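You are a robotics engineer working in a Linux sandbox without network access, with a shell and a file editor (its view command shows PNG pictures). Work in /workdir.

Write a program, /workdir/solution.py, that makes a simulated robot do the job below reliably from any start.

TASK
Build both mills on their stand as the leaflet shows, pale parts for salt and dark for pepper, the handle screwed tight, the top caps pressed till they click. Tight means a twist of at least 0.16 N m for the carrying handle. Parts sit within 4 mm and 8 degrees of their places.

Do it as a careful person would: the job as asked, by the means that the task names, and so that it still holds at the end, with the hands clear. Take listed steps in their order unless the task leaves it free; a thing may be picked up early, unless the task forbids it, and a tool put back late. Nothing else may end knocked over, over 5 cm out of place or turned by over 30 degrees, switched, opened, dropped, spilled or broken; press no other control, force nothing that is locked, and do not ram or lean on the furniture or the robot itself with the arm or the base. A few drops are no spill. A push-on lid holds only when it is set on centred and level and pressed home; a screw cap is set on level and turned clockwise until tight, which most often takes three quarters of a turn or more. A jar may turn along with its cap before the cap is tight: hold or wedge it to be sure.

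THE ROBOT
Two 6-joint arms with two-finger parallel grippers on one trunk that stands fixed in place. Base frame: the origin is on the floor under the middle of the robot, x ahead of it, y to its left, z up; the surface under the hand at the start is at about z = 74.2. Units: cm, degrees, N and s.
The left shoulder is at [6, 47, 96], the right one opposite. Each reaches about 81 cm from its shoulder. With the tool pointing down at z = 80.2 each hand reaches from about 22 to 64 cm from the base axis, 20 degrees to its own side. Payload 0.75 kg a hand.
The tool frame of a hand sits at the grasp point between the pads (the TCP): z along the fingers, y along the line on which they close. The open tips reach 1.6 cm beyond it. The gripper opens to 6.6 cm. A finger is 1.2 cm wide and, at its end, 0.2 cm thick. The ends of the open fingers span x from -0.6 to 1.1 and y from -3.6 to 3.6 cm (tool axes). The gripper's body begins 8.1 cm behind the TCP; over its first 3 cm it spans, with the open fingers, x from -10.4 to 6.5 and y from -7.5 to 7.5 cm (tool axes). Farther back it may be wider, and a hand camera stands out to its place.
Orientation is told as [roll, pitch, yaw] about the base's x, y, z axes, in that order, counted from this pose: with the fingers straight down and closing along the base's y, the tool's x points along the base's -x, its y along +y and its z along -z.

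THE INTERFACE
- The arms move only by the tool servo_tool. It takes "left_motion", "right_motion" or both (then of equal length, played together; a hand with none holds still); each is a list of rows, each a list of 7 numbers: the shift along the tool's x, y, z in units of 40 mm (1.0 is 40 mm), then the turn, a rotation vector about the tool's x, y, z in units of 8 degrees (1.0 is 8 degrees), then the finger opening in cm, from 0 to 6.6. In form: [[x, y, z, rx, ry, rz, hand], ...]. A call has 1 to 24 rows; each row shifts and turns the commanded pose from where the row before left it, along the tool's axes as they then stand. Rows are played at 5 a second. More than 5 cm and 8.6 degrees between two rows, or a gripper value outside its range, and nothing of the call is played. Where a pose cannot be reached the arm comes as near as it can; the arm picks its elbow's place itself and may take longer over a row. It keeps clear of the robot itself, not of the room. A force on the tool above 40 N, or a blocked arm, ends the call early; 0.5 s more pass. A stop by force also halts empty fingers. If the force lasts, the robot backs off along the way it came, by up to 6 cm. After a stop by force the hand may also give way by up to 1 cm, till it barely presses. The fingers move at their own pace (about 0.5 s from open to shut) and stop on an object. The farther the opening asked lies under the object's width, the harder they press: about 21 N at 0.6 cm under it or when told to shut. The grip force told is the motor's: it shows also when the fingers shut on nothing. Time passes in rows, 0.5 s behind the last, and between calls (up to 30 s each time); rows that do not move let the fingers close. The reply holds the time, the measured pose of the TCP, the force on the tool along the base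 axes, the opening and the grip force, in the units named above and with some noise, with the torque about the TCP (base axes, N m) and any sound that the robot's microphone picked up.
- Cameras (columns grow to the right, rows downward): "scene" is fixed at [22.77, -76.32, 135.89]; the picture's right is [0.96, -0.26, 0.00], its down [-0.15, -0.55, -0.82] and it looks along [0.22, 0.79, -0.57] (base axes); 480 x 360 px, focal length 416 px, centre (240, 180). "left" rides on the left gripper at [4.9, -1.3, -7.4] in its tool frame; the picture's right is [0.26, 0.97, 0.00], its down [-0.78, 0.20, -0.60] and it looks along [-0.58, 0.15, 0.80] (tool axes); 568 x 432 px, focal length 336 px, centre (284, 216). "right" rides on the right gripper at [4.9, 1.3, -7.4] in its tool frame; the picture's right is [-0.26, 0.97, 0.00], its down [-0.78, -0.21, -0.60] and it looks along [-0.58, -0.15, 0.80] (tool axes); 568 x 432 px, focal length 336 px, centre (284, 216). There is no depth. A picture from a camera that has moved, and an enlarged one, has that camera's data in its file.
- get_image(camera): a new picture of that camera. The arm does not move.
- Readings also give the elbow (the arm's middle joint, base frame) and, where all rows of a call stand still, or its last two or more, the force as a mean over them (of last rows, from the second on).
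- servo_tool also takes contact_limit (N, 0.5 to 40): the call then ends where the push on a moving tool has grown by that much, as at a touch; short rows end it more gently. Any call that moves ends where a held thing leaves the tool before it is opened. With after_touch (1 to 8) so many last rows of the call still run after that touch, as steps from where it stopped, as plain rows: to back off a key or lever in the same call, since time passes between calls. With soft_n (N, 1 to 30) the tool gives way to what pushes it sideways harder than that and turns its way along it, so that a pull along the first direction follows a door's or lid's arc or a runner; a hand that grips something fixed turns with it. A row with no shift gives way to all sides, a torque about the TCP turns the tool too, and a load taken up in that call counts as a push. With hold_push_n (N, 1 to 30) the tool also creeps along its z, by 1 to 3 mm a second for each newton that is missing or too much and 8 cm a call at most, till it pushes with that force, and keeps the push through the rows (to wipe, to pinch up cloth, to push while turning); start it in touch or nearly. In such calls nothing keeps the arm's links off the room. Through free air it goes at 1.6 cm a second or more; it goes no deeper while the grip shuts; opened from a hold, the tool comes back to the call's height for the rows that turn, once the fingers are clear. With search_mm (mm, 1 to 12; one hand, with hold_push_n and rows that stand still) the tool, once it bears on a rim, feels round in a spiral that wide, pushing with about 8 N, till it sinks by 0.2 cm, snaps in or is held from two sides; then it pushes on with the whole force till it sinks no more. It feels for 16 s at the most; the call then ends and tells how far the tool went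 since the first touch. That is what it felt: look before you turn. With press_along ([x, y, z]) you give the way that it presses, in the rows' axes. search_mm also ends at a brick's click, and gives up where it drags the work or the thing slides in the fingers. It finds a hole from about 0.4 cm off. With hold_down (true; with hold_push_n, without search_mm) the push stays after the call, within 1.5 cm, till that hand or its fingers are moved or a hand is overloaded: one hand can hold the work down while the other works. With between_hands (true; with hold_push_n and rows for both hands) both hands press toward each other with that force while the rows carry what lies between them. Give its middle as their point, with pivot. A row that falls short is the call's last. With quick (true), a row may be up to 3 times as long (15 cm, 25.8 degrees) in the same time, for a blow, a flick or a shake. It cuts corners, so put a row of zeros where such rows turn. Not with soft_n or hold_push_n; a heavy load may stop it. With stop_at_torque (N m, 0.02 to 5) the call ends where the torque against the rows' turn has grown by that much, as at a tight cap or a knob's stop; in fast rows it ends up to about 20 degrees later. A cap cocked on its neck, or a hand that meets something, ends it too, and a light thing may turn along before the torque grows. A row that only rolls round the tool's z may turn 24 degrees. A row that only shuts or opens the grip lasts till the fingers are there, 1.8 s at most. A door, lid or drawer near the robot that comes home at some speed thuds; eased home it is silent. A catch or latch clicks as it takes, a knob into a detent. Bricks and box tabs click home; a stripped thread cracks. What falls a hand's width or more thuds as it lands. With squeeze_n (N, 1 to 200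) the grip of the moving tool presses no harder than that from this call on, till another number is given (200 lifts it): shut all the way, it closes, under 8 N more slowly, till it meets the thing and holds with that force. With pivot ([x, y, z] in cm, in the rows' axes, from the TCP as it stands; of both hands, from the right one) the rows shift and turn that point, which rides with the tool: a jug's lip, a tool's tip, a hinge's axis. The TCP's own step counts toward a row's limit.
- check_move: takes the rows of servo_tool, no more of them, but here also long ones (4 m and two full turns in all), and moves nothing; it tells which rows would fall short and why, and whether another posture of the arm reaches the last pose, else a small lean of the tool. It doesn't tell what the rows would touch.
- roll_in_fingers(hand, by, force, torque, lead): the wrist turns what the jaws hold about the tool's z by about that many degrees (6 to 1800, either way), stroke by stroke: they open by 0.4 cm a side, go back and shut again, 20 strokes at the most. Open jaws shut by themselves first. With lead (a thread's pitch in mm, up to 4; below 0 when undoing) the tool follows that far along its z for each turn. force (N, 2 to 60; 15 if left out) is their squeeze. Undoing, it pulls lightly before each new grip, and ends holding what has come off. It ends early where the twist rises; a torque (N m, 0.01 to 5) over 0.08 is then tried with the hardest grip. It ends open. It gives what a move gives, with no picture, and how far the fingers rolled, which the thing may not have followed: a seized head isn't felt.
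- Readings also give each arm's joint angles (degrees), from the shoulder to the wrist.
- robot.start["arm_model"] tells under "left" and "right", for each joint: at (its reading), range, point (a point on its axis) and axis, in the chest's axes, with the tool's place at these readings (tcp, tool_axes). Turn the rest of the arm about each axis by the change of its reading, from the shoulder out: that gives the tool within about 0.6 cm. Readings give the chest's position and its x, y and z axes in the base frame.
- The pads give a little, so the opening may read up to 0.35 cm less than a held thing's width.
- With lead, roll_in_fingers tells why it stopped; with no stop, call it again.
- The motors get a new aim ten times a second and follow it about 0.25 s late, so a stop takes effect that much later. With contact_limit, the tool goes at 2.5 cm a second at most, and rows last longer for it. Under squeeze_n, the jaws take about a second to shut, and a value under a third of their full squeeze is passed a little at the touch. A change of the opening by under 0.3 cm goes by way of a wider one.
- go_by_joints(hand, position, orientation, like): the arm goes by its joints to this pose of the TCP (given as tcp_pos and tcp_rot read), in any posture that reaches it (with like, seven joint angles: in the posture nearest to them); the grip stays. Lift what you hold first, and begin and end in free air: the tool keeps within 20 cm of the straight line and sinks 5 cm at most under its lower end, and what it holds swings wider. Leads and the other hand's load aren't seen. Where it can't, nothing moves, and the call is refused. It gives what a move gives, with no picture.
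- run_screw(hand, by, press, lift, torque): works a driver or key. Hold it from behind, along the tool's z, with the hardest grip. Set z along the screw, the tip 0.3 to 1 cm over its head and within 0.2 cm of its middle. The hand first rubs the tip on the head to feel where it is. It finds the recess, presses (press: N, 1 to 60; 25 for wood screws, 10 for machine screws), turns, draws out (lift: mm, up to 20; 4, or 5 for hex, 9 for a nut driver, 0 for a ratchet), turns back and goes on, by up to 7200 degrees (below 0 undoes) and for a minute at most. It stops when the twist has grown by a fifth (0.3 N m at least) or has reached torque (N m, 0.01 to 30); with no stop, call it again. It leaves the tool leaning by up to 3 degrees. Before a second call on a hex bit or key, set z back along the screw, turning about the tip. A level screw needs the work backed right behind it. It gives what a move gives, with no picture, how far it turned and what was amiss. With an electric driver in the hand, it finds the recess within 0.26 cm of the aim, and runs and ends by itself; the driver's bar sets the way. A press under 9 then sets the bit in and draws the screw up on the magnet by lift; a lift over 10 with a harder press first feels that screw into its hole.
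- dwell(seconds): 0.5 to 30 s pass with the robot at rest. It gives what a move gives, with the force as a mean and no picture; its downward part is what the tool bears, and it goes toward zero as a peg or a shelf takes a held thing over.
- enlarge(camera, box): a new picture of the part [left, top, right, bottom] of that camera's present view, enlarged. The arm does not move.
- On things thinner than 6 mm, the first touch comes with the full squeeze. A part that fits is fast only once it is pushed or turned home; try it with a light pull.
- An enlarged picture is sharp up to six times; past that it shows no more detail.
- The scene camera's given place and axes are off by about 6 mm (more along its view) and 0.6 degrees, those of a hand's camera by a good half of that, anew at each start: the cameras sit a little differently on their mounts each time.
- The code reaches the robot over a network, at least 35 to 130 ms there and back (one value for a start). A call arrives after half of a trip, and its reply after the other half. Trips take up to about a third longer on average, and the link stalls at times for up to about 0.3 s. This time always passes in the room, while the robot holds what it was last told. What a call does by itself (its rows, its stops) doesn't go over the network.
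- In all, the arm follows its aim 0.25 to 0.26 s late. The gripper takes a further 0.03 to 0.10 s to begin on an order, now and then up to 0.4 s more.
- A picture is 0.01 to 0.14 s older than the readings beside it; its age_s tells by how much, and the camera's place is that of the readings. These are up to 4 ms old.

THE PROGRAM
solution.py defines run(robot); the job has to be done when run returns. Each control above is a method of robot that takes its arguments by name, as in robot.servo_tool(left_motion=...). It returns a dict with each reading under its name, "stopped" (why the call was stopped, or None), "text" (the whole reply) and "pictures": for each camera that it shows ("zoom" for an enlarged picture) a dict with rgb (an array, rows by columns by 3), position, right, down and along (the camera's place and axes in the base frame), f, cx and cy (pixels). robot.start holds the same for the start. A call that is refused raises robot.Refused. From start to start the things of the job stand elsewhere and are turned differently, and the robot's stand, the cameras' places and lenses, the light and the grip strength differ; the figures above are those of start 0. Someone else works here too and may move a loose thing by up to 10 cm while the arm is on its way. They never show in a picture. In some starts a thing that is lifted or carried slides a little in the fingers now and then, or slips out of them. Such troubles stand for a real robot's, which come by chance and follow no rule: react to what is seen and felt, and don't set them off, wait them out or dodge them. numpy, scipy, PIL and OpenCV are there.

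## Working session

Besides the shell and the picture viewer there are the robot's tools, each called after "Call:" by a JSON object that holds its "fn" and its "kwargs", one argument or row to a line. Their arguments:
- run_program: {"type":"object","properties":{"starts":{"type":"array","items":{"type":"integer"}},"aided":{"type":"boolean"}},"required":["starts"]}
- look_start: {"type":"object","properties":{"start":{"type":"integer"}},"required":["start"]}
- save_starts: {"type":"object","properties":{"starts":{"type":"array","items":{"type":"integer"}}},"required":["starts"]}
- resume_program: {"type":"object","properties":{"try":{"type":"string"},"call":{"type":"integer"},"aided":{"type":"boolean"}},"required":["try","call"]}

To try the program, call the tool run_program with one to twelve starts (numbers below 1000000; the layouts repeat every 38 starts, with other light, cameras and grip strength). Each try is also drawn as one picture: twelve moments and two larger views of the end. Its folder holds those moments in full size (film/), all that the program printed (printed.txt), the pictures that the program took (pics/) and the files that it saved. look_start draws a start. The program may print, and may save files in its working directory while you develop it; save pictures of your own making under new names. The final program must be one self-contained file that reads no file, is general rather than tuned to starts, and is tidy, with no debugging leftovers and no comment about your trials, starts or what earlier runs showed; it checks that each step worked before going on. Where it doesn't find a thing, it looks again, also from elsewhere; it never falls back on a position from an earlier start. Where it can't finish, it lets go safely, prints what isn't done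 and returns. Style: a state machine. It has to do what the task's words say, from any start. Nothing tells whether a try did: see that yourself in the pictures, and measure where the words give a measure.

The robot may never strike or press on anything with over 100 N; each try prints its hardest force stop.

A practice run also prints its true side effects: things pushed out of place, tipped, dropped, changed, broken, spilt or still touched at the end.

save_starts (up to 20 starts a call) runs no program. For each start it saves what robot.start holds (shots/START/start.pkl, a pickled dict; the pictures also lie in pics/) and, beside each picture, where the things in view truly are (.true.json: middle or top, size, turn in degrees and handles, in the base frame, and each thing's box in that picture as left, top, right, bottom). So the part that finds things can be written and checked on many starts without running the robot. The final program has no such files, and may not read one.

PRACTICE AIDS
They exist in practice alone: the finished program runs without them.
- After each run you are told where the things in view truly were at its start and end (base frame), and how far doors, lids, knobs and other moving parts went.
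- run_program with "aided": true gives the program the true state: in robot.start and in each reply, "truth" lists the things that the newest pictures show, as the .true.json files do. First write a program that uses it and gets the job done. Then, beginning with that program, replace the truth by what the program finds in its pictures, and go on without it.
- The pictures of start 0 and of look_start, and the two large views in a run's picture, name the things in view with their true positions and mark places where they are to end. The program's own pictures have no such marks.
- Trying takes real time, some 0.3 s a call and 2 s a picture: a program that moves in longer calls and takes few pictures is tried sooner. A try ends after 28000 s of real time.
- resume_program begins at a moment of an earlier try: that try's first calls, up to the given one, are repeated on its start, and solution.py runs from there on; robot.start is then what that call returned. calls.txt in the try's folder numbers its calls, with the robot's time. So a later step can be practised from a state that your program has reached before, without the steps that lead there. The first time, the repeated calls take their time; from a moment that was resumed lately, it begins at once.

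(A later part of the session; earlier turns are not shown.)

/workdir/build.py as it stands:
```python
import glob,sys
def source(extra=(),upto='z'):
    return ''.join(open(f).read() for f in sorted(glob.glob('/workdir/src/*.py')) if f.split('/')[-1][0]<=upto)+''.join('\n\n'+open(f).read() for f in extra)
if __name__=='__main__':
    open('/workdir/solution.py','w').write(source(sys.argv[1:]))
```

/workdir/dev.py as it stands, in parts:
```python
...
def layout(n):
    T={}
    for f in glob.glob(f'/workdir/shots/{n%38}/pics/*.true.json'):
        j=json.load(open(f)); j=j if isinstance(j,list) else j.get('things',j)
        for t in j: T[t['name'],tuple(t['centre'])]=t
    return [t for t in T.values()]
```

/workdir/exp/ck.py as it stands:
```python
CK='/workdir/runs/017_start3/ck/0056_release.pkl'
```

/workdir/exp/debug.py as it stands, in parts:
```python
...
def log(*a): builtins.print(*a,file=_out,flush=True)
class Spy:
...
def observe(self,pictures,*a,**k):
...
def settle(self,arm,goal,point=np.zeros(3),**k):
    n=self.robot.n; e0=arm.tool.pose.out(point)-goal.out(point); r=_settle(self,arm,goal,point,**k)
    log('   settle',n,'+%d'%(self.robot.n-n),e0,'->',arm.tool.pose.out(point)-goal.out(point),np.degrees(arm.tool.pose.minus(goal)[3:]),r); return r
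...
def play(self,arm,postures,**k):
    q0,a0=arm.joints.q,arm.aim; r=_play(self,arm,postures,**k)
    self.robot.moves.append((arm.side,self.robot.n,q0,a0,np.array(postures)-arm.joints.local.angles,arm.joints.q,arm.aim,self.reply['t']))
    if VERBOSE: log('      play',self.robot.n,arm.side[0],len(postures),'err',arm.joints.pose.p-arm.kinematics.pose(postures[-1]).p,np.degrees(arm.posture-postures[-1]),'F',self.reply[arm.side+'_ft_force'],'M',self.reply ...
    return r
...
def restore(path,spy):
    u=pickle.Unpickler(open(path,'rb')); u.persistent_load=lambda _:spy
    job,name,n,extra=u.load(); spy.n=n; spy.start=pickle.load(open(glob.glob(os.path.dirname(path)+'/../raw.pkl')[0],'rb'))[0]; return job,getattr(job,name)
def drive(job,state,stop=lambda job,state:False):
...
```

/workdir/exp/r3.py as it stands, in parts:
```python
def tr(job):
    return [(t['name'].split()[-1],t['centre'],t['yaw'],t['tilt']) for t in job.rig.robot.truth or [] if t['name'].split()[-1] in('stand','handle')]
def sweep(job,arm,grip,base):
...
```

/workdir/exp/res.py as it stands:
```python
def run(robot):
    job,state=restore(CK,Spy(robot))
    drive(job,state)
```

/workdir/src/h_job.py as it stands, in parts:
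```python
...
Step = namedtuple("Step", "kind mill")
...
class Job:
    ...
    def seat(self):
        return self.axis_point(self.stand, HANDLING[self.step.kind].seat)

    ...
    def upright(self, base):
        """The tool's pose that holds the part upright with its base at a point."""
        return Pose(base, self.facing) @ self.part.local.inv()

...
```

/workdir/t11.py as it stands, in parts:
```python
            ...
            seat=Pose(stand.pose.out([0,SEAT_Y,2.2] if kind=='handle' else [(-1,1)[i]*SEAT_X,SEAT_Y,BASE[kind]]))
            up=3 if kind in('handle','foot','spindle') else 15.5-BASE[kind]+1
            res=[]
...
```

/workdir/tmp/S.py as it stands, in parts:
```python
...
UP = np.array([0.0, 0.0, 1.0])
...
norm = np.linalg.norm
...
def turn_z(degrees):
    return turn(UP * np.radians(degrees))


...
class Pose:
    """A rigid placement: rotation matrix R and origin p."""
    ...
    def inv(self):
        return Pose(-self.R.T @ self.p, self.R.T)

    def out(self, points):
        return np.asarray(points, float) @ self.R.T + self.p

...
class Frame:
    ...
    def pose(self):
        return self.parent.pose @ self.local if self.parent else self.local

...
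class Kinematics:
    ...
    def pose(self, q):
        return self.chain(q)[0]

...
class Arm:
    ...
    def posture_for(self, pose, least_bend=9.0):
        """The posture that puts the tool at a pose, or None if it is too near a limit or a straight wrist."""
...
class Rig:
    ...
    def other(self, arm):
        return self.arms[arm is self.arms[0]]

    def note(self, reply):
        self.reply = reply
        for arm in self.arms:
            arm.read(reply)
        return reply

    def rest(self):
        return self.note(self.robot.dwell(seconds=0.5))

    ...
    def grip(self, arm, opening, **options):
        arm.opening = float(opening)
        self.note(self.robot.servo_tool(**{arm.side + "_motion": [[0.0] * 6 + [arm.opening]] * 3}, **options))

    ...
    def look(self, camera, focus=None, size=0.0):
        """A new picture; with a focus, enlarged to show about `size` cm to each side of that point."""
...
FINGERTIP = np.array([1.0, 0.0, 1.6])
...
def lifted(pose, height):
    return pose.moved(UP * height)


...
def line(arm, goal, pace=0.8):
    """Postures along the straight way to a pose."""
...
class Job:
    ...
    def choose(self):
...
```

```bash
cd /workdir; d=$(ls -d runs/* | tail -1); grep -E "^turn|^shut|!!|Error|see" $d/out.txt | sed "s/'stand', //; s/'handle', //" | cut -c1-210
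```

```text
   see 57 handle:0.75(175) stand:0.29(383) moved [-0.39 -0.28 -0.02] tilt 0.5 true [50.3, -5.5, 85.4] tilt 1 err [-0.03 -0.15  0.01]
turn 27 base [0.06 0.06 0.32] F [-11.6, -12.6, -0.6] M [0.3, -0.09, 0.11] w 2.86 [([49.3, -5.5, 76.1], -90.0, 0), ([50.0, -5.5, 85.3], 41.0, 0)]
turn 54 base [ 0.01 -0.11  0.27] F [-13.9, -18.0, 1.4] M [0.4, -0.07, 0.13] w 2.86 [([49.3, -5.5, 76.2], -90.0, 0), ([50.0, -5.5, 85.3], 13.0, 0)]
   see 62 handle:0.65(160) stand:0.68(351) moved [0.11 0.18 0.08] tilt 1.4 true [50.0, -5.5, 85.3] tilt 0 err [-0.15  0.15 -0.28]
shut base [-0.11 -0.04  0.48] F [-4.9, -3.3, -1.2] M [0.31, -0.33, -0.21] w 2.82 [([49.3, -5.5, 76.2], -90.0, 1), ([50.2, -5.5, 85.3], 12.0, 1)]
turn 110 base [0.09 0.11 0.5 ] F [9.7, 7.8, 6.8] M [-0.37, 0.35, 0.05] w 2.88 [([49.3, -5.5, 76.2], -90.0, 0), ([50.1, -5.5, 85.3], -43.0, 0)]
turn 165 base [ 0.17 -0.13  0.45] F [-15.2, -18.8, 3.0] M [0.07, 0.06, 0.17] w 2.88 [([49.3, -5.5, 76.2], -90.0, 0), ([50.1, -5.5, 85.3], -98.0, 0)]
   see 71 handle:0.64(159) stand:0.68(355) moved [-0.04  0.02  0.08] tilt 1.4 true [50.0, -5.5, 85.3] tilt 0 err [-0.16  0.16 -0.29]
shut base [-0.07 -0.    0.38] F [-9.3, -4.1, -3.7] M [0.36, -0.29, -0.19] w 2.85 [([49.3, -5.5, 76.2], -90.0, 1), ([50.2, -5.5, 85.3], -99.0, 1)]
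turn 220 base [-0.06  0.1   0.33] F [3.4, 2.8, 0.2] M [0.16, -0.05, 0.03] w 2.83 [([49.3, -5.5, 76.2], -90.0, 0), ([50.0, -5.5, 85.2], -154.0, 0)]
turn 275 base [ 0.07 -0.12  0.29] F [-14.1, -18.3, 1.3] M [0.29, -0.02, 0.19] w 2.83 [([49.3, -5.5, 76.2], -90.0, 0), ([50.1, -5.5, 85.2], 151.0, 0)]
   see 80 handle:0.63(157) stand:0.68(356) moved [0.11 0.06 0.1 ] tilt 1.2 true [50.0, -5.5, 85.2] tilt 0 err [-0.15  0.21 -0.23]
shut base [-0.02 -0.06  0.13] F [-2.2, -1.1, 3.3] M [-0.14, -0.21, -0.12] w 2.86 [([49.3, -5.5, 76.2], -90.0, 1), ([50.2, -5.5, 85.3], 150.0, 1)]
turn 330 base [-0.13 -0.05  0.12] F [10.0, 9.3, 4.4] M [-0.21, 0.35, 0.03] w 2.87 [([49.3, -5.5, 76.2], -90.0, 0), ([50.1, -5.5, 85.2], 95.0, 0)]
turn 385 base [-0.11 -0.09  0.07] F [-14.5, -18.1, 0.5] M [0.4, -0.05, 0.19] w 2.87 [([49.3, -5.5, 76.2], -90.0, 0), ([50.1, -5.5, 85.2], 40.0, 0)]
   see 88 handle:0.80(154) stand:0.69(352) moved [ 0.2  -0.07  0.21] tilt 1.2 true [50.0, -5.5, 85.2] tilt 0 err [-0.06  0.02  0.08]
shut base [-0.02  0.02  0.4 ] F [1.2, 0.7, -0.2] M [0.18, -0.03, -0.14] w 2.88 [([49.3, -5.5, 76.2], -90.0, 1), ([50.2, -5.5, 85.2], 38.0, 1)]
turn 440 base [-0.    0.12  0.36] F [10.8, 10.2, 3.5] M [-0.31, 0.39, 0.02] w 2.88 [([49.3, -5.5, 76.1], -90.0, 0), ([50.0, -5.5, 85.2], -16.0, 0)]
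turn 495 base [ 0.12 -0.1   0.35] F [-14.7, -18.5, 1.7] M [0.36, -0.04, 0.19] w 2.88 [([49.3, -5.5, 76.2], -90.0, 0), ([50.1, -5.5, 85.2], -72.0, 0)]
   see 97 handle:0.79(149) stand:0.70(352) moved [ 0.2  -0.02  0.23] tilt 1.1 true [50.0, -5.5, 85.1] tilt 0 err [-0.   -0.    0.11]
shut base [-0.07  0.07  0.23] F [17.2, 11.7, 0.1] M [0.01, -0.05, 0.01] w 2.86 [([49.3, -5.5, 76.2], -90.0, 1), ([50.2, -5.5, 85.2], -73.0, 1)]
turn 550 base [-0.08  0.15  0.17] F [12.3, 11.0, 3.5] M [-0.22, 0.39, 0.08] w 2.86 [([49.3, -5.5, 76.1], -90.0, 0), ([50.0, -5.5, 85.1], -128.0, 0)]
turn 605 base [ 0.08 -0.14  0.14] F [-13.8, -17.3, 0.0] M [0.44, -0.13, 0.14] w 2.86 [([49.3, -5.5, 76.2], -90.0, 0), ([50.1, -5.5, 85.1], 177.0, 0)]
   see 107 handle:0.79(154) stand:0.70(354) moved [ 0.07 -0.15  0.18] tilt 1.1 true [50.0, -5.5, 85.1] tilt 0 err [-0.03  0.02  0.1 ]
shut base [-0.07  0.    0.1 ] F [4.3, 2.4, -0.9] M [0.05, 0.09, -0.03] w 2.88 [([49.3, -5.5, 76.2], -90.0, 1), ([50.2, -5.5, 85.2], 175.0, 1)]
turn 660 base [-0.07  0.    0.08] F [10.9, 10.0, 3.5] M [-0.33, 0.34, 0.04] w 2.88 [([49.3, -5.5, 76.1], -90.0, 0), ([50.1, -5.5, 85.1], 122.0, 0)]
turn 715 base [ 0.01 -0.05  0.06] F [-15.1, -20.0, -0.7] M [0.29, 0.05, 0.22] w 2.88 [([49.3, -5.5, 76.2], -90.0, 0), ([50.1, -5.5, 85.1], 66.0, 0)]
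   see 118 handle:0.76(157) stand:0.69(354) moved [ 0.08 -0.11  0.01] tilt 1.4 true [50.0, -5.5, 85.1] tilt 0 err [-0.03  0.03  0.09]
shut base [-0.01 -0.07  0.08] F [-0.9, -0.2, -0.2] M [0.29, -0.28, -0.18] w 2.84 [([49.3, -5.5, 76.2], -90.0, 1), ([50.2, -5.5, 85.1], 65.0, 1)]
turn 770 base [-0.04  0.11  0.09] F [8.3, 8.9, -0.1] M [0.07, 0.11, 0.0] w 2.84 [([49.3, -5.5, 76.1], -90.0, 0), ([50.1, -5.5, 85.0], 11.0, 0)]
turn 825 base [-0.03 -0.14  0.05] F [-12.2, -16.8, 0.4] M [0.42, 0.0, 0.19] w 2.84 [([49.3, -5.5, 76.2], -90.0, 0), ([50.1, -5.5, 85.0], -45.0, 0)]
   see 128 handle:0.77(148) stand:0.69(355) moved [ 0.16 -0.03  0.2 ] tilt 1.1 true [50.1, -5.5, 85.0] tilt 0 err [-0.1   0.    0.13]
shut base [0.22 0.24 0.36] F [-9.8, -8.1, 0.3] M [0.22, -0.2, -0.18] w 2.86 [([49.4, -5.5, 76.3], -90.0, 2), ([50.4, -5.5, 85.1], -47.0, 2)]
turn 880 base [0.07 0.22 0.29] F [12.8, 11.8, 2.6] M [-0.26, 0.35, 0.08] w 2.86 [([49.3, -5.5, 76.1], -90.0, 0), ([50.1, -5.5, 85.0], -101.0, 0)]
turn 935 base [ 0.14 -0.13  0.24] F [-14.1, -18.6, 0.5] M [0.42, -0.07, 0.16] w 2.86 [([49.3, -5.5, 76.2], -90.0, 0), ([50.1, -5.5, 85.0], -157.0, 0)]
   see 137 handle:0.76(149) stand:0.70(355) moved [ 0.06 -0.06  0.06] tilt 1.0 true [50.1, -5.5, 85.0] tilt 0 err [-0.11  0.01  0.11]
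shut base [ 0.21  0.1  -0.04] F [-6.8, -6.4, 3.9] M [-0.14, 0.14, 0.03] w 2.88 [([49.4, -5.5, 76.2], -90.0, 1), ([50.3, -5.5, 85.1], -160.0, 1)]
turn 990 base [ 0.01  0.15 -0.09] F [13.5, 12.2, 1.3] M [-0.3, 0.24, 0.04] w 2.88 [([49.3, -5.5, 76.1], -90.0, 0), ([50.1, -5.5, 85.0], 147.0, 0)]
turn 1045 base [ 0.08 -0.14 -0.12] F [-11.6, -17.0, 0.0] M [0.48, -0.07, 0.16] w 2.88 [([49.3, -5.5, 76.1], -90.0, 0), ([50.1, -5.5, 85.0], 91.0, 0)]
   see 146 handle:0.76(153) stand:0.69(355) moved [-0.04 -0.12 -0.07] tilt 1.2 true [50.1, -5.5, 85.0] tilt 0 err [-0.1   0.01  0.08]
shut base [-0.1   0.07  0.32] F [-7.4, -4.5, 2.0] M [-0.01, -0.37, -0.17] w 2.89 [([49.3, -5.5, 76.2], -90.0, 1), ([50.2, -5.5, 85.0], 90.0, 1)]
turn 1100 base [0.01 0.02 0.34] F [10.7, 8.9, 1.3] M [-0.2, 0.19, 0.07] w 2.89 [([49.3, -5.5, 76.1], -90.0, 0), ([50.1, -5.5, 84.9], 34.0, 0)]
turn 1155 base [ 0.   -0.18  0.3 ] F [-13.9, -17.6, 1.8] M [0.39, -0.09, 0.16] w 2.89 [([49.3, -5.5, 76.2], -90.0, 0), ([50.1, -5.5, 84.9], -21.0, 0)]
   see 154 handle:0.74(155) stand:0.70(357) moved [ 0.09 -0.07  0.1 ] tilt 1.2 true [50.1, -5.5, 84.9] tilt 0 err [-0.12  0.09  0.11]
shut base [0.18 0.16 0.09] F [1.7, 0.0, 6.1] M [-0.3, 0.3, 0.22] w 2.85 [([49.4, -5.5, 76.2], -90.0, 1), ([50.3, -5.5, 85.0], -23.0, 1)]
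turn 1210 base [0.01 0.09 0.02] F [13.1, 11.2, 2.7] M [-0.19, 0.37, 0.03] w 2.85 [([49.3, -5.5, 76.1], -90.0, 0), ([50.1, -5.5, 84.9], -77.0, 0)]
turn 1265 base [ 0.11 -0.12  0.02] F [-12.8, -17.7, -0.6] M [0.17, -0.02, 0.17] w 2.85 [([49.3, -5.5, 76.1], -90.0, 0), ([50.1, -5.5, 84.9], -132.0, 0)]
   see 163 handle:0.76(158) stand:0.70(359) moved [-0.01 -0.09 -0.05] tilt 1.3 true [50.1, -5.5, 84.9] tilt 0 err [-0.11  0.05  0.07]
shut base [ 0.06 -0.07 -0.  ] F [2.9, 1.7, -0.9] M [0.09, -0.1, -0.15] w 2.86 [([49.4, -5.5, 76.2], -90.0, 1), ([50.3, -5.5, 84.9], -134.0, 1)]
turn 1320 base [ 0.02  0.09 -0.05] F [12.8, 11.0, 1.3] M [-0.28, 0.3, 0.05] w 2.86 [([49.3, -5.5, 76.1], -90.0, 0), ([50.1, -5.5, 84.9], 172.0, 0)]
turn 1375 base [-0.05 -0.08 -0.08] F [-13.5, -18.9, 0.8] M [0.27, -0.1, 0.18] w 2.86 [([49.4, -5.5, 76.2], -90.0, 0), ([50.1, -5.5, 84.8], 116.0, 0)]
   see 175 handle:0.77(157) stand:0.70(359) moved [ 0.11 -0.07 -0.08] tilt 1.6 true [50.1, -5.5, 84.8] tilt 0 err [-0.09  0.05  0.15]
shut base [-0.14 -0.   -0.22] F [7.6, 1.8, 10.8] M [-0.4, 0.35, 0.17] w 2.87 [([49.4, -5.5, 76.2], -90.0, 1), ([50.2, -5.5, 84.9], 116.0, 1)]
turn 1430 base [ 0.1   0.17 -0.16] F [11.5, 10.5, -1.7] M [-0.13, 0.26, 0.23] w 2.79 [([49.4, -5.5, 76.2], -90.0, 0), ([50.1, -5.5, 84.8], 68.0, 0)]
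turn 1485 base [ 0.35 -0.77 -0.14] F [-15.0, -21.8, -3.1] M [0.35, -0.13, 0.31] w 2.32 [([48.3, -5.5, 76.2], -96.0, 0), ([49.0, -5.6, 84.8], 62.0, 0)]
   see 184 handle:0.25(161) stand:0.31(359) moved [-0.21 -0.09 -0.09] tilt 1.3 true [49.0, -5.6, 84.8] tilt 0 err [0.97 0.2  0.48]
shut base [-0.01  0.09 -0.28] F [-14.6, -8.3, -0.2] M [0.23, -0.11, -0.09] w 2.7 [([48.4, -5.5, 76.5], -96.0, 4), ([49.8, -5.7, 85.0], 62.0, 4)]
turn 1540 base [ 0.49  0.22 -0.02] F [16.2, 14.9, 1.4] M [-0.21, 0.23, 0.34] w 2.32 [([49.3, -6.3, 76.4], -105.0, 3), ([49.6, -6.4, 85.1], 53.0, 3)]
   see 193 handle:0.66(148) stand:0.25(351) moved [-0.08 -0.22  0.23] tilt 0.7 true [50.1, -6.5, 84.8] tilt 0 err [-0.36  0.77  0.31]
```

```bash
cd /workdir && cp runs/017_start3/raw.pkl runs/019_start3/ && ls runs/019_start3/ck | tail -6 | tr '\n' ' '
cat > exp/r4.py <<'E'
def screw(self):
    part,arm=self.part,self.arm; R=self.grip.R; grip=Pose(UP*15-R@[0.3,0,-0.6],R); seat=self.seat()
    def rep(tag): log(tag,'base',(arm.tool.pose@grip.inv()).p-seat,'F',self.rig.reply[arm.side+'_ft_force'],'M',self.rig.reply[arm.side+'_ft_torque'],'w',arm.width,tr(self))
    def arc(a,b,pace,z): return [arm.posture_for(Pose(seat+UP*z,turn_z(h))@grip,3) for h in np.linspace(a,b,int(abs(a-b)/pace)+2)[1:]]
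    self.rig.grip(arm,5.0); at=self.hi
    for stroke in range(3):
        self.rig.play(arm,arc(at,self.hi,7,0)); self.rig.settle(arm,Pose(seat,turn_z(self.hi))@grip,across=0.12,height=0.3)
        self.rig.grip(arm,0); rep('shut')
        hs=np.linspace(self.hi,self.lo,11)
        for k,(a,b) in enumerate(zip(hs,hs[1:])):
            self.rig.play(arm,arc(a,b,4,-PRESS),touching=True); rep('turn %d.%d'%(stroke,k)); at=b
            if stroke==2 and k==3: break
            if stroke==1 and k==7: break
        self.rig.grip(arm,5.0); rep('open')
Job.screw=screw
E
echo "CK='/workdir/runs/019_start3/ck/'+[f for f in sorted(os.listdir('/workdir/runs/019_start3/ck')) if f>'0163'][0]; PRESS=0.3" > exp/ck.py
python3 build.py exp/debug.py exp/aided.py exp/r3.py exp/r4.py exp/res.py exp/ck.py; sed -n '1,3p' runs/019_start3/calls.txt; tail -2 runs/019_start3/calls.txt
```

```text
0141_screw.pkl 0149_screw.pkl 0158_screw.pkl 0170_screw.pkl 0179_screw.pkl 0189_screw.pkl 1 2.6 s servo_tool
2 5.3 s servo_tool
3 5.4 s enlarge
193 301.1 s get_image
194 303.2 s servo_tool
```

Call:
{"fn": "resume_program", "kwargs": {
  "try": "019_start3",
  "call": 170,
  "aided": true
}}

```text
start 3: the program ran to its end; ended at 310 s after 33 calls; force stops 0; side effects: none; picture: runs/020_start3/film.png
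truly, at the start (base frame, cm): mill stand middle [49.2, -5.5, 76.1], turned -90.0 degrees; mill foot middle [50.9, -22.7, 75.0], turned -30.0 degrees; salt spindle middle [60.2, 0.3, 81.5], turned -94.0 degrees; mill spring middle [38.2, -9.7, 75.1], turned 27.0 degrees; grinding ring middle [33.3, 10.1, 75.6], turned -131.0 degrees; mill barrel middle [61.0, 9.9, 77.6], turned -146.0 degrees; guide collar middle [42.4, 15.2, 75.0], turned 105.0 degrees; salt head middle [52.0, 11.8, 75.7], turned -143.0 degrees; mill foot middle [38.1, -1.8, 75.0], turned 117.0 degrees; pepper spindle middle [59.8, -5.7, 81.5], turned -94.0 degrees; mill spring middle [65.3, -10.5, 75.1], turned -23.0 degrees; grinding ring middle [30.6, -24.7, 75.6], turned 94.0 degrees; mill barrel middle [60.0, -23.0, 77.6], turned -90.0 degrees; guide collar middle [41.6, -25.0, 75.0], turned -97.0 degrees; pepper head middle [34.0, -15.7, 75.7], turned 171.0 degrees; carrying handle middle [40.0, 7.2, 82.4], turned 83.0 degrees
truly, at the end (base frame, cm): mill stand middle [49.6, -5.6, 76.1], turned -91.0 degrees; mill foot middle [50.9, -22.7, 75.0], turned -30.0 degrees; salt spindle middle [60.2, 0.3, 81.5], turned -94.0 degrees; mill spring middle [38.2, -9.7, 75.1], turned 27.0 degrees; grinding ring middle [33.3, 10.1, 75.6], turned -131.0 degrees; mill barrel middle [61.0, 9.9, 77.6], turned -146.0 degrees; guide collar middle [42.4, 15.2, 75.0], turned 105.0 degrees; salt head middle [52.0, 11.8, 75.7], turned -143.0 degrees; mill foot middle [38.1, -1.8, 75.0], turned 117.0 degrees; pepper spindle middle [59.8, -5.7, 81.5], turned -94.0 degrees; mill spring middle [65.3, -10.5, 75.1], turned -23.0 degrees; grinding ring middle [30.6, -24.7, 75.6], turned 94.0 degrees; mill barrel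 middle [60.0, -23.0, 77.6], turned -90.0 degrees; guide collar middle [41.6, -25.0, 75.0], turned -97.0 degrees; pepper head middle [34.0, -15.7, 75.7], turned 171.0 degrees; carrying handle middle [50.3, -5.6, 84.8], turned 67.0 degrees
```

```bash
cd /workdir; d=$(ls -d runs/* | tail -1); grep -E "^turn|^shut|^open|!!|Error|see" $d/out.txt | sed "s/'stand', //; s/'handle', //" | cut -c1-210
```

```text
shut base [-0.24 -0.03 -0.47] F [-1.3, -2.2, 5.1] M [-0.03, -0.15, -0.03] w 2.53 [([49.4, -5.5, 76.2], -90.0, 0), ([50.2, -5.5, 84.9], -135.0, 0)]
turn 0.0 base [-0.23 -0.07 -0.42] F [14.1, 8.8, 2.4] M [-0.04, 0.32, 0.17] w 2.56 [([49.4, -5.5, 76.2], -90.0, 0), ([50.2, -5.5, 84.9], -146.0, 0)]
turn 0.1 base [-0.22  0.01 -0.43] F [14.4, 9.1, 0.3] M [-0.18, 0.32, 0.13] w 2.56 [([49.3, -5.5, 76.1], -90.0, 0), ([50.1, -5.5, 84.9], -157.0, 0)]
turn 0.2 base [-0.17 -0.   -0.41] F [10.0, 8.5, 1.1] M [-0.02, 0.49, 0.08] w 2.56 [([49.4, -5.5, 76.2], -90.0, 0), ([50.1, -5.5, 84.9], -169.0, 0)]
turn 0.3 base [-0.05  0.07 -0.41] F [11.5, 9.2, 0.5] M [-0.07, 0.4, 0.09] w 2.56 [([49.4, -5.5, 76.2], -90.0, 0), ([50.1, -5.5, 84.9], -179.0, 0)]
turn 0.4 base [-0.1  -0.06 -0.41] F [9.2, 7.7, -1.2] M [0.07, 0.19, 0.03] w 2.56 [([49.4, -5.5, 76.2], -90.0, 0), ([50.1, -5.5, 84.9], 169.0, 0)]
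turn 0.5 base [-0.04 -0.03 -0.42] F [-10.8, -11.8, -2.2] M [0.32, -0.13, 0.06] w 2.55 [([49.4, -5.5, 76.1], -90.0, 0), ([50.1, -5.5, 84.9], 159.0, 0)]
turn 0.6 base [-0.07 -0.07 -0.41] F [-11.5, -13.2, -3.3] M [0.43, -0.02, 0.08] w 2.55 [([49.4, -5.5, 76.1], -90.0, 0), ([50.1, -5.5, 84.8], 148.0, 0)]
turn 0.7 base [-0.17 -0.13 -0.43] F [-13.6, -15.6, -3.8] M [0.49, -0.12, 0.16] w 2.55 [([49.4, -5.5, 76.2], -90.0, 0), ([50.1, -5.5, 84.8], 137.0, 0)]
turn 0.8 base [ 0.04 -0.15 -0.42] F [-14.0, -18.0, -3.1] M [0.33, -0.05, 0.19] w 2.55 [([49.4, -5.5, 76.2], -90.0, 0), ([50.1, -5.5, 84.8], 126.0, 0)]
turn 0.9 base [-0.14 -0.21 -0.43] F [-15.2, -19.6, -2.8] M [0.56, -0.14, 0.23] w 2.55 [([49.4, -5.5, 76.2], -90.0, 0), ([50.1, -5.5, 84.8], 115.0, 0)]
open base [-0.   -0.12 -0.24] F [-8.7, -12.6, -1.2] M [0.03, 0.12, -0.06] w 5.04 [([49.4, -5.5, 76.1], -90.0, 0), ([50.1, -5.5, 84.8], 114.0, 0)]
shut base [-0.05  0.03  0.17] F [-19.2, -12.2, 0.5] M [0.22, -0.33, -0.19] w 2.66 [([49.4, -5.5, 76.2], -90.0, 1), ([50.3, -5.5, 84.9], 113.0, 1)]
turn 1.0 base [-0.03  0.13  0.16] F [12.2, 7.9, 3.2] M [-0.3, 0.12, 0.16] w 2.66 [([49.4, -5.5, 76.2], -90.0, 0), ([50.2, -5.5, 84.9], 103.0, 1)]
turn 1.1 base [0.04 0.19 0.15] F [10.0, 6.9, 5.3] M [-0.16, 0.39, 0.27] w 2.66 [([49.4, -5.5, 76.2], -90.0, 0), ([50.2, -5.5, 84.8], 91.0, 0)]
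turn 1.2 base [0.1  0.08 0.15] F [9.1, 7.1, 4.1] M [-0.17, 0.45, 0.33] w 2.66 [([49.4, -5.5, 76.2], -90.0, 0), ([50.1, -5.5, 84.8], 81.0, 0)]
turn 1.3 base [0.26 0.16 0.17] F [9.1, 7.6, 4.0] M [-0.33, 0.39, 0.39] w 2.67 [([49.4, -5.5, 76.2], -90.0, 0), ([50.2, -5.5, 84.8], 70.0, 0)]
turn 1.4 base [0.47 0.25 0.18] F [14.0, 12.4, 1.9] M [-0.19, 0.32, 0.29] w 2.59 [([49.4, -5.5, 76.1], -90.0, 0), ([50.1, -5.5, 84.8], 70.0, 0)]
turn 1.5 base [0.27 0.28 0.26] F [-7.3, -6.9, -0.2] M [0.3, -0.24, 0.35] w 2.57 [([49.3, -5.5, 76.2], -90.0, 1), ([49.9, -5.5, 84.9], 68.0, 1)]
turn 1.6 base [0.4  0.22 0.3 ] F [-6.4, -7.3, 1.2] M [0.26, -0.18, 0.32] w 2.5 [([49.3, -5.5, 76.2], -90.0, 1), ([49.9, -5.5, 84.9], 68.0, 1)]
turn 1.7 base [0.45 0.06 0.32] F [-3.3, -7.4, 5.4] M [0.15, -0.13, 0.38] w 2.44 [([49.3, -5.5, 76.3], -90.0, 2), ([49.7, -5.5, 85.0], 68.0, 2)]
open base [-0.18 -0.35 -0.75] F [-5.5, -6.9, 1.3] M [0.15, -0.2, 0.14] w 5.03 [([49.4, -5.5, 76.1], -90.0, 0), ([50.1, -5.5, 84.8], 68.0, 0)]
shut base [-0.06  0.06  0.1 ] F [-3.5, -1.2, 2.5] M [-0.09, -0.29, -0.18] w 2.65 [([49.4, -5.5, 76.2], -90.0, 1), ([50.3, -5.5, 84.9], 68.0, 1)]
turn 2.0 base [-0.11  0.41  0.08] F [14.7, 11.3, 2.5] M [-0.14, 0.23, 0.41] w 2.62 [([49.4, -5.5, 76.1], -90.0, 0), ([50.1, -5.5, 84.8], 68.0, 0)]
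turn 2.1 base [0.17 0.65 0.1 ] F [18.0, 15.8, 1.6] M [-0.05, 0.21, 0.39] w 2.59 [([49.4, -5.5, 76.2], -90.0, 0), ([50.1, -5.5, 84.8], 68.0, 0)]
turn 2.2 base [0.19 0.43 0.15] F [18.0, 16.1, 2.1] M [-0.14, 0.21, 0.42] w 2.59 [([49.4, -5.5, 76.2], -91.0, 1), ([50.0, -5.5, 84.9], 68.0, 1)]
turn 2.3 base [0.12 0.42 0.27] F [16.0, 15.8, 3.7] M [-0.17, 0.28, 0.44] w 2.54 [([49.5, -5.6, 76.3], -91.0, 2), ([49.9, -5.6, 85.0], 67.0, 2)]
open base [-0.2   0.02 -0.08] F [6.2, 6.4, -0.2] M [0.21, -0.16, -0.03] w 5.03 [([49.6, -5.6, 76.1], -91.0, 0), ([50.3, -5.6, 84.8], 67.0, 0)]
```

```bash
cd /workdir && for d in runs/01[4-7]_start*; do echo -n "$d "; grep -o "w [0-9.]* [0-9][0-9]\.[0-9]*" $d/out.txt | awk '{print $3}' | sort -n | tail -1; done; ls runs/014_start0/ck runs/014_start1/ck | tail -3;  tail -2 runs/014_start0/calls.txt runs/014_start1/calls.txt; grep -v "play " runs/014_start1/out.txt | tail -12 | cut -c1-220; python3 - <<'E'
from dev import *
for n in (0,1):
    print([(t['name'],t['centre'],t['size']) for t in layout(n) if 'cap' in t['name']])
E
```

```text
runs/014_start0 21.5
runs/014_start1 33.9
runs/014_start2 22.7
runs/015_start0 20.7
runs/015_start2 22.0
runs/016_start0 21.6
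runs/016_start2 22.3
runs/016_start7 24.7
runs/017_start12 33.4
runs/017_start3 24.6
runs/017_start6 33.5
runs/017_start9 32.7
0422_inspect.pkl
0424_choose.pkl
0424_finish.pkl
420 release ('head', 'pepper') t=609 real=944 cpu=42
   RELEASE head [ 0.3   0.04 -0.03]
   !! 421 servo_tool None ['stops so far: 3, the hardest at 58 N']
   !! 422 servo_tool None ['stops so far: 3, the hardest at 58 N']
422 inspect ('head', 'pepper') t=612 real=948 cpu=42
   see 424 head:0.72(118)/0.85(98) ring:0.51(12)/0.44(107) barrel:0.69(51)/0.61(137) collar:0.64(75)/0.37(107) moved [0.08 0.06 0.47] tilt 0.4 true [47.1, -14.8, 87.2] tilt 0 err [ 0.04 -0.03  0.17]
   RESULT head [0.32 0.02 0.01] stand [45.85 -7.35 74.36] true [47.1, -14.8, 87.2] tilt 0 err [ 0.04 -0.03  0.17]
424 choose  t=612 real=950 cpu=43
   plan right head [ 47.15 -14.83  85.77] lean 30 heading 38
424 finish  t=612 real=950 cpu=43
   !! 425 servo_tool None ['stops so far: 3, the hardest at 58 N']
   !! 426 servo_tool None ['stops so far: 3, the hardest at 58 N']
[]
[]tail: option used in invalid context -- 2
```

```bash
cd /workdir && cat > dbg.py <<'E'
import sys,pickle,builtins,os
from dev import *
import S
builtins.NS=vars(S)
def load(path):
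    u=pickle.Unpickler(open(path,'rb')); u.persistent_load=lambda _:None
    return u.load()
E
python3 - <<'E'
from dbg import *
for f in ('runs/014_start1/ck/0424_choose.pkl',sorted(glob.glob('runs/014_start0/ck/*choose.pkl'))[-1]):
    job,name,n,_=load(f); print(f,[(t.kind,t.pose.p,t in job.built.values()) for t in job.things if t.kind in('cap','head','spindle')])
E
```

```text
runs/014_start1/ck/0424_choose.pkl [('spindle', array([46.21,  0.35, 75.78]), True), ('head', array([46.05,  0.03, 85.45]), True), ('spindle', array([ 47.11, -14.85,  76.15]), True), ('head', array([ 47.15, -14.83,  85.77]), True)]
runs/014_start0/ck/0445_choose.pkl [('spindle', array([49.87,  2.4 , 76.28]), True), ('head', array([49.7 ,  2.3 , 86.23]), True), ('spindle', array([ 50.01, -12.86,  76.18]), True), ('head', array([ 50.07, -12.87,  85.71]), True), ('cap', array([40.79,  8.05, 74.18]), False)]
```

```bash
cd /workdir && python3 - <<'E'
import pickle
pickle.dump((pickle.load(open('shots/0/start.pkl','rb')),),open('runs/014_start0/raw.pkl','wb'))
E
cat > exp/r5.py <<'E'
def tr(job):
    return [(t['name'].split()[-1],t['centre'],t['tilt']) for t in job.rig.robot.truth or [] if t['name'].split()[-1] in('cap','head','spindle') and norm((t['centre']-job.seat())[:2])<3]
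def rep(self,tag):
    arm=self.arm; log('REP',tag,'tip',arm.tool.pose.out(FINGERTIP)-self.seat(),'F',self.rig.reply[arm.side+'_ft_force'],'w',arm.width,tr(self))
_release=Job.release
def release(self):
    arm=self.arm; rep(self,'before'); self.rig.look(self.rig.other(arm).camera,self.seat(),4)
    for d in (0.8,1.4,2.0,2.6):
        self.rig.play(arm,line(arm,self.upright(self.seat()-UP*d),0.4)[-3:],touching=True); rep(self,'press %.1f'%d)
    self.rig.look(self.rig.other(arm).camera,self.seat(),4)
    self.rig.play(arm,line(arm,self.upright(self.seat()+UP*0.3),0.4)[-2:],touching=True); rep(self,'eased')
    return _release(self)
Job.release=release
def finish(self):
    pass
def inspect(self):
    arm=self.arm; self.rig.grip(arm,0); R=arm.tool.pose.R; tip=np.array([0.9,0,1.6])
    top=self.part.top; at=lambda z: Pose(top+UP*z-R@tip,R)
    self.rig.play(arm,line(arm,at(2))); self.observe([self.rig.look(arm.camera),self.rig.look(self.rig.other(arm).camera,top,4)]); top=self.part.top
    self.rig.rest(); self.rig.settle(arm,at(0.4),tip); rep(self,'above')
    for f in (8,16,24,30):
        r=self.rig.note(self.rig.robot.servo_tool(**{arm.side+'_motion':[[0.]*7]*6},hold_push_n=f,press_along=(R.T@-UP).tolist())); rep(self,'push %d'%f); log(r['stopped'])
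        self.rig.look(self.rig.other(arm).camera,top,4)
    arm.aim=arm.joints.q.copy(); self.rig.play(arm,line(arm,at(4))); rep(self,'off')
    self.rig.look(self.rig.other(arm).camera,top,4)
Job.inspect=inspect
def run(robot):
    job,state=restore('/workdir/runs/014_start0/ck/0445_choose.pkl',Spy(robot)); job.todo=[Step('cap','pepper')]
    drive(job,state)
E
python3 build.py exp/debug.py exp/r5.py
```

```text
(no output)
```

Call:
{"fn": "resume_program", "kwargs": {
  "try": "014_start0",
  "call": 445,
  "aided": true
}}

```text
start 0: the program ran to its end; ended at 684 s after 45 calls; force stops 0; side effects: ml top0 is still touched; picture: runs/021_start0/film.png
truly, at the start (base frame, cm): mill stand middle [49.2, -5.5, 76.1], turned -90.0 degrees; mill foot middle [30.3, 2.5, 75.0], turned -44.0 degrees; salt spindle middle [61.5, 0.5, 81.5], turned -90.0 degrees; mill spring middle [39.4, -7.0, 75.1], turned -65.0 degrees; grinding ring middle [30.5, 16.7, 75.6], turned -164.0 degrees; mill barrel middle [60.9, 12.2, 77.6], turned -173.0 degrees; guide collar middle [39.2, 16.7, 75.0], turned -98.0 degrees; salt head middle [51.9, 17.7, 75.7], turned -77.0 degrees; mill foot middle [32.0, -6.5, 75.0], turned -90.0 degrees; pepper spindle middle [61.5, -5.5, 81.5], turned -90.0 degrees; mill spring middle [32.8, -27.1, 75.1], turned 34.0 degrees; grinding ring middle [37.7, -18.3, 75.6], turned 87.0 degrees; mill barrel middle [59.1, -19.6, 77.6], turned -67.0 degrees; guide collar middle [40.0, 1.4, 75.0], turned -4.0 degrees; pepper head middle [49.9, -22.4, 75.7], turned 89.0 degrees; carrying handle middle [62.5, -26.2, 82.4], turned -108.0 degrees
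truly, at the end (base frame, cm): mill stand middle [49.2, -5.5, 76.1], turned -90.0 degrees; mill foot middle [50.0, 2.0, 76.7], turned -28.0 degrees; salt spindle middle [46.9, 7.0, 78.3], turned -141.0 degrees; mill spring middle [34.5, 0.0, 75.1], turned -60.0 degrees; grinding ring middle [50.2, 1.7, 79.1], turned -141.0 degrees; mill barrel middle [50.4, 1.4, 81.4], turned 174.0 degrees; guide collar middle [50.8, 0.9, 85.0], turned -73.0 degrees; salt head middle [49.6, 2.1, 87.7], turned -89.0 degrees; mill foot middle [49.9, -13.0, 76.9], turned -108.0 degrees; grinding ring middle [49.8, -13.1, 77.8], turned 73.0 degrees; mill barrel middle [49.4, -13.4, 81.4], turned -17.0 degrees; guide collar middle [48.9, -13.8, 85.1], turned -21.0 degrees; pepper head middle [48.6, -14.1, 87.4], turned 87.0 degrees; carrying handle middle [62.5, -26.2, 82.4], turned -108.0 degrees; top cap middle [48.3, -14.4, 89.9], turned -66.0 degrees; top cap middle [55.2, 11.0, 75.0], turned -119.0 degrees
```

```bash
cd /workdir; d=$(ls -d runs/* | tail -1); grep -v "play " $d/out.txt | cut -c1-260
```

```text
445 choose ('cap', 'pepper') t=628 real=0 cpu=1
   plan right cap [40.79  8.05 74.18] lean 35 heading 38
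445 approach ('cap', 'pepper') t=628 real=1 cpu=1
   see 448 cap:0.86(55) moved [0.09 0.1  0.01] tilt 0.1 
   see 450 cap:0.80(72) moved [ 0.  0. -0.] tilt 0.1 
450 grasp ('cap', 'pepper') t=639 real=10 cpu=2
   settle 452 +0 [-0.   -0.07 -0.02] -> [-0.   -0.07 -0.02] [-0.42 -0.04  0.03] True
454 carry ('cap', 'pepper') t=644 real=15 cpu=2
455 align ('cap', 'pepper') t=648 real=20 cpu=2
   see 459 cap:0.83(57)/0.80(32) barrel:0.00(0)/0.00(0) collar:0.12(1)/0.86(5) head:0.81(71)/0.75(110) moved [0.05 0.04 0.06] tilt 0.7 
   settle 460 +2 [-0.08 -0.21  0.43] -> [-0.07  0.03 -0.09] [0.22 0.2  0.47] True
462 thread ('cap', 'pepper') t=658 real=32 cpu=3
463 lower ('cap', 'pepper') t=659 real=35 cpu=3
463 release ('cap', 'pepper') t=659 real=35 cpu=3
REP before tip [0.2  0.16 0.4 ] F [2.1, 0.0, 7.4] w 1.61 [('spindle', [50.0, -13.0, 83.1], 1), ('head', [50.0, -12.9, 87.2], 0)]
REP press 0.8 tip [0.28 0.33 0.31] F [3.6, 1.8, 11.7] w 1.62 [('spindle', [50.0, -12.9, 83.0], 1), ('head', [50.1, -12.8, 87.3], 1)]
REP press 1.4 tip [0.47 0.36 0.25] F [4.2, 3.8, 17.8] w 1.64 [('spindle', [50.1, -12.8, 83.0], 2), ('head', [50.2, -12.8, 87.2], 1)]
REP press 2.0 tip [ 0.42  0.28 -0.15] F [2.5, 2.3, 19.8] w 1.59 [('spindle', [50.1, -12.9, 83.0], 1), ('head', [50.1, -12.8, 87.2], 0)]
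REP press 2.6 tip [ 0.59  0.42 -0.14] F [-0.3, 0.5, 22.0] w 1.59 [('spindle', [50.2, -12.8, 83.0], 2), ('head', [50.3, -12.7, 87.3], 1)]
REP eased tip [-0.27 -0.15  0.05] F [-0.4, -0.8, -8.5] w 1.59 [('spindle', [49.8, -13.1, 83.3], 2), ('head', [49.7, -13.1, 87.3], 1)]
472 inspect ('cap', 'pepper') t=668 real=67 cpu=3
   see 476 cap:0.70(73)/0.75(133) barrel:0.00(0)/0.00(0) collar:0.00(0)/0.00(0) head:0.71(42)/0.23(78) moved [ 0.25  0.23 -0.02] tilt 0.4 
   settle 477 +3 [-0.22 -0.49  1.56] -> [-0.07  0.   -0.09] [-0.32  0.15  0.35] True
REP above tip [-0.09  0.02  1.96] F [-2.2, -3.2, -6.8] w 0.0 [('spindle', [49.9, -13.0, 83.0], 0), ('head', [49.9, -13.0, 87.2], 0)]
REP push 8 tip [0.38 0.42 2.09] F [4.1, 2.6, 3.9] w 0.0 [('spindle', [49.9, -13.0, 83.0], 0), ('head', [49.9, -13.0, 87.2], 0)]
None
REP push 16 tip [1.04 0.89 1.05] F [4.9, 4.1, 15.3] w 0.0 [('spindle', [50.0, -12.9, 83.0], 1), ('head', [50.1, -12.9, 87.2], 0)]
None
REP push 24 tip [1.67 1.39 1.04] F [3.4, 3.2, 24.4] w 0.0 [('spindle', [50.3, -12.7, 83.1], 4), ('head', [50.6, -12.5, 87.3], 3)]
None
REP push 30 tip [2.23 1.73 1.04] F [1.5, 0.3, 32.4] w 0.0 [('spindle', [50.6, -12.5, 83.1], 7), ('head', [51.0, -12.3, 87.4], 6)]
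None
REP off tip [-0.9  -0.76  1.14] F [-2.9, -2.2, -0.2] w 0.0 [('spindle', [49.1, -13.7, 83.2], 9), ('head', [48.6, -14.1, 87.4], 8)]
```

```bash
cd /workdir; d=runs/021_start0; ls $d/pics | grep png | tail -12 | tr '\n' ' '; cat $d/printed.txt | tail -5; python3 - <<'E'
import glob,cv2,numpy as np
fs=[f for f in sorted(glob.glob('/workdir/runs/021_start0/pics/*.png')) if 'zoom' in f][-9:]
print(fs)
ims=[cv2.resize(cv2.imread(f)[::-1,::-1],(378,288)) for f in fs]
while len(ims)<9: ims.append(ims[0]*0)
cv2.imwrite('/workdir/tmp/m.png',np.vstack([np.hstack(ims[i:i+3]) for i in (0,3,6)]))
E
```

```text
497_right.png 506_right.png 507_zoom.png 512_zoom.png 517_zoom.png 523_right.png 524_zoom.png 530_zoom.png 532_zoom.png 534_zoom.png 536_zoom.png 539_zoom.png ['/workdir/runs/021_start0/pics/507_zoom.png', '/workdir/runs/021_start0/pics/512_zoom.png', '/workdir/runs/021_start0/pics/517_zoom.png', '/workdir/runs/021_start0/pics/524_zoom.png', '/workdir/runs/021_start0/pics/530_zoom.png', '/workdir/runs/021_start0/pics/532_zoom.png', '/workdir/runs/021_start0/pics/534_zoom.png', '/workdir/runs/021_start0/pics/536_zoom.png', '/workdir/runs/021_start0/pics/539_zoom.png']
```

View /workdir/tmp/m.png

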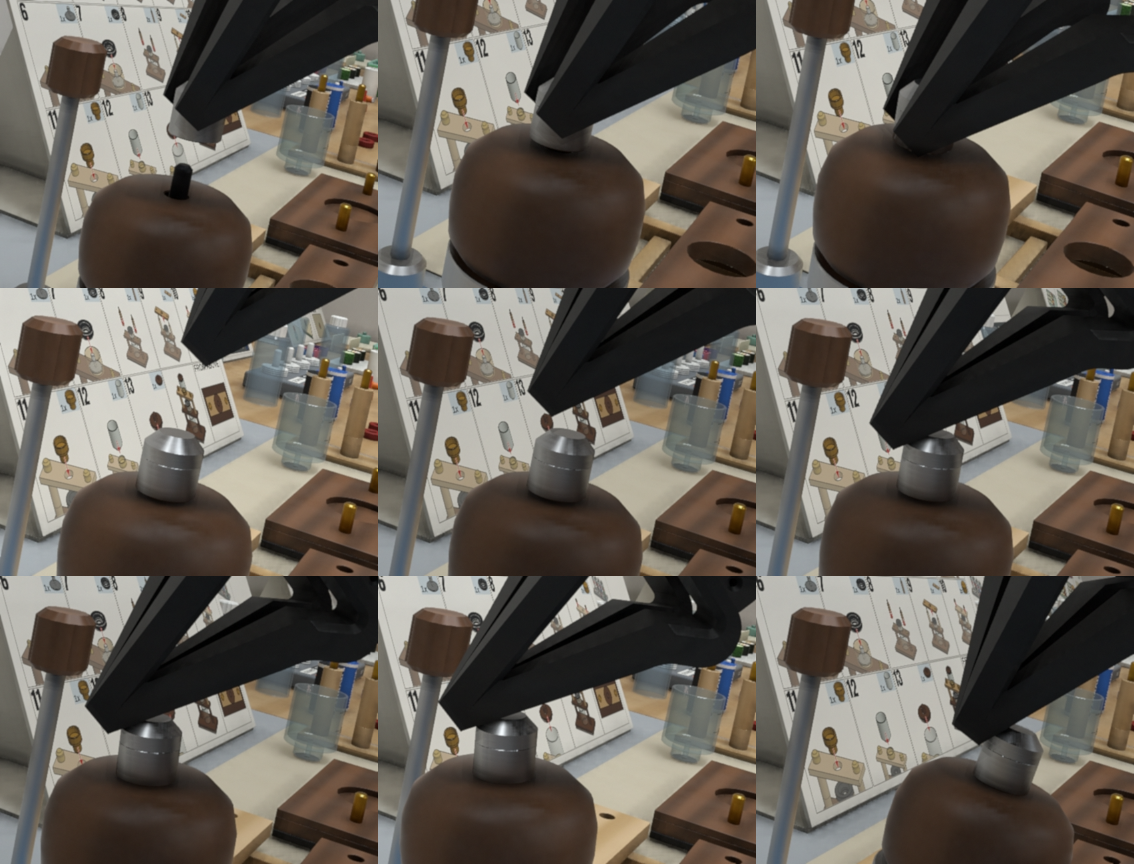

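```bash
cd /workdir && cat > exp/r6.py <<'E'
def rep(self,tag):
    r=self.rig.reply
    arm=self.arm; log('REP',tag,'tip',arm.tool.pose.out(FINGERTIP)-self.seat(),'F',self.rig.reply[arm.side+'_ft_force'],'w',arm.width,tr(self),[k for k in r if not k.startswith(('left_','right_'))],[l[:150] for l in r['text'].split('\n') if not l.startswith(('left_','right_','chest','truth'))])
def thread(self):
    arm=self.arm; w=self.rig.other(arm)
    for d in (0.7,0.3,0,-0.4,-0.8,-1.2,-1.6,-2.0,-2.6):
        self.rig.play(arm,line(arm,self.upright(self.seat()+UP*d),0.4)[-2:],touching=True); rep(self,'press %.1f'%d); self.rig.look(w.camera,self.seat(),3)
    self.rig.grip(arm,3.5); rep(self,'open'); self.rig.look(w.camera,self.seat(),3)
    self.rig.play(arm,line(arm,lifted(arm.tool.pose,3))); rep(self,'off'); self.rig.look(w.camera,self.seat(),3)
Job.thread=thread
E
python3 build.py exp/debug.py exp/r5.py exp/r6.py
```

```text
(no output)
```

Call:
{"fn": "resume_program", "kwargs": {
  "try": "014_start0",
  "call": 445,
  "aided": true
}}

```text
start 0: the program ran to its end; ended at 669 s after 38 calls; force stops 0; side effects: none; picture: runs/022_start0/film.png
truly, at the start (base frame, cm): mill stand middle [49.2, -5.5, 76.1], turned -90.0 degrees; mill foot middle [30.3, 2.5, 75.0], turned -44.0 degrees; salt spindle middle [61.5, 0.5, 81.5], turned -90.0 degrees; mill spring middle [39.4, -7.0, 75.1], turned -65.0 degrees; grinding ring middle [30.5, 16.7, 75.6], turned -164.0 degrees; mill barrel middle [60.9, 12.2, 77.6], turned -173.0 degrees; guide collar middle [39.2, 16.7, 75.0], turned -98.0 degrees; salt head middle [51.9, 17.7, 75.7], turned -77.0 degrees; mill foot middle [32.0, -6.5, 75.0], turned -90.0 degrees; pepper spindle middle [61.5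, -5.5, 81.5], turned -90.0 degrees; mill spring middle [32.8, -27.1, 75.1], turned 34.0 degrees; grinding ring middle [37.7, -18.3, 75.6], turned 87.0 degrees; mill barrel middle [59.1, -19.6, 77.6], turned -67.0 degrees; guide collar middle [40.0, 1.4, 75.0], turned -4.0 degrees; pepper head middle [49.9, -22.4, 75.7], turned 89.0 degrees; carrying handle middle [62.5, -26.2, 82.4], turned -108.0 degrees
truly, at the end (base frame, cm): mill stand middle [49.2, -5.5, 76.1], turned -90.0 degrees; mill foot middle [50.0, 2.0, 76.7], turned -28.0 degrees; salt spindle middle [46.9, 7.0, 78.3], turned -141.0 degrees; mill spring middle [34.5, 0.0, 75.1], turned -60.0 degrees; grinding ring middle [50.2, 1.7, 79.1], turned -141.0 degrees; mill barrel middle [50.4, 1.4, 81.4], turned 174.0 degrees; guide collar middle [50.8, 0.9, 85.0], turned -73.0 degrees; salt head middle [49.6, 2.1, 87.7], turned -89.0 degrees; mill foot middle [50.0, -12.9, 76.7], turned -108.0 degrees; pepper spindle middle [50.0, -12.9, 83.0], turned -88.0 degrees; mill spring middle [49.9, -13.1, 79.4], turned 38.0 degrees; grinding ring middle [49.9, -13.0, 77.6], turned 74.0 degrees; mill barrel middle [50.0, -12.9, 81.1], turned -16.0 degrees; guide collar middle [50.1, -12.9, 84.8], turned -20.0 degrees; pepper head middle [50.1, -12.9, 87.2], turned 88.0 degrees; carrying handle middle [62.5, -26.2, 82.4], turned -108.0 degrees
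```

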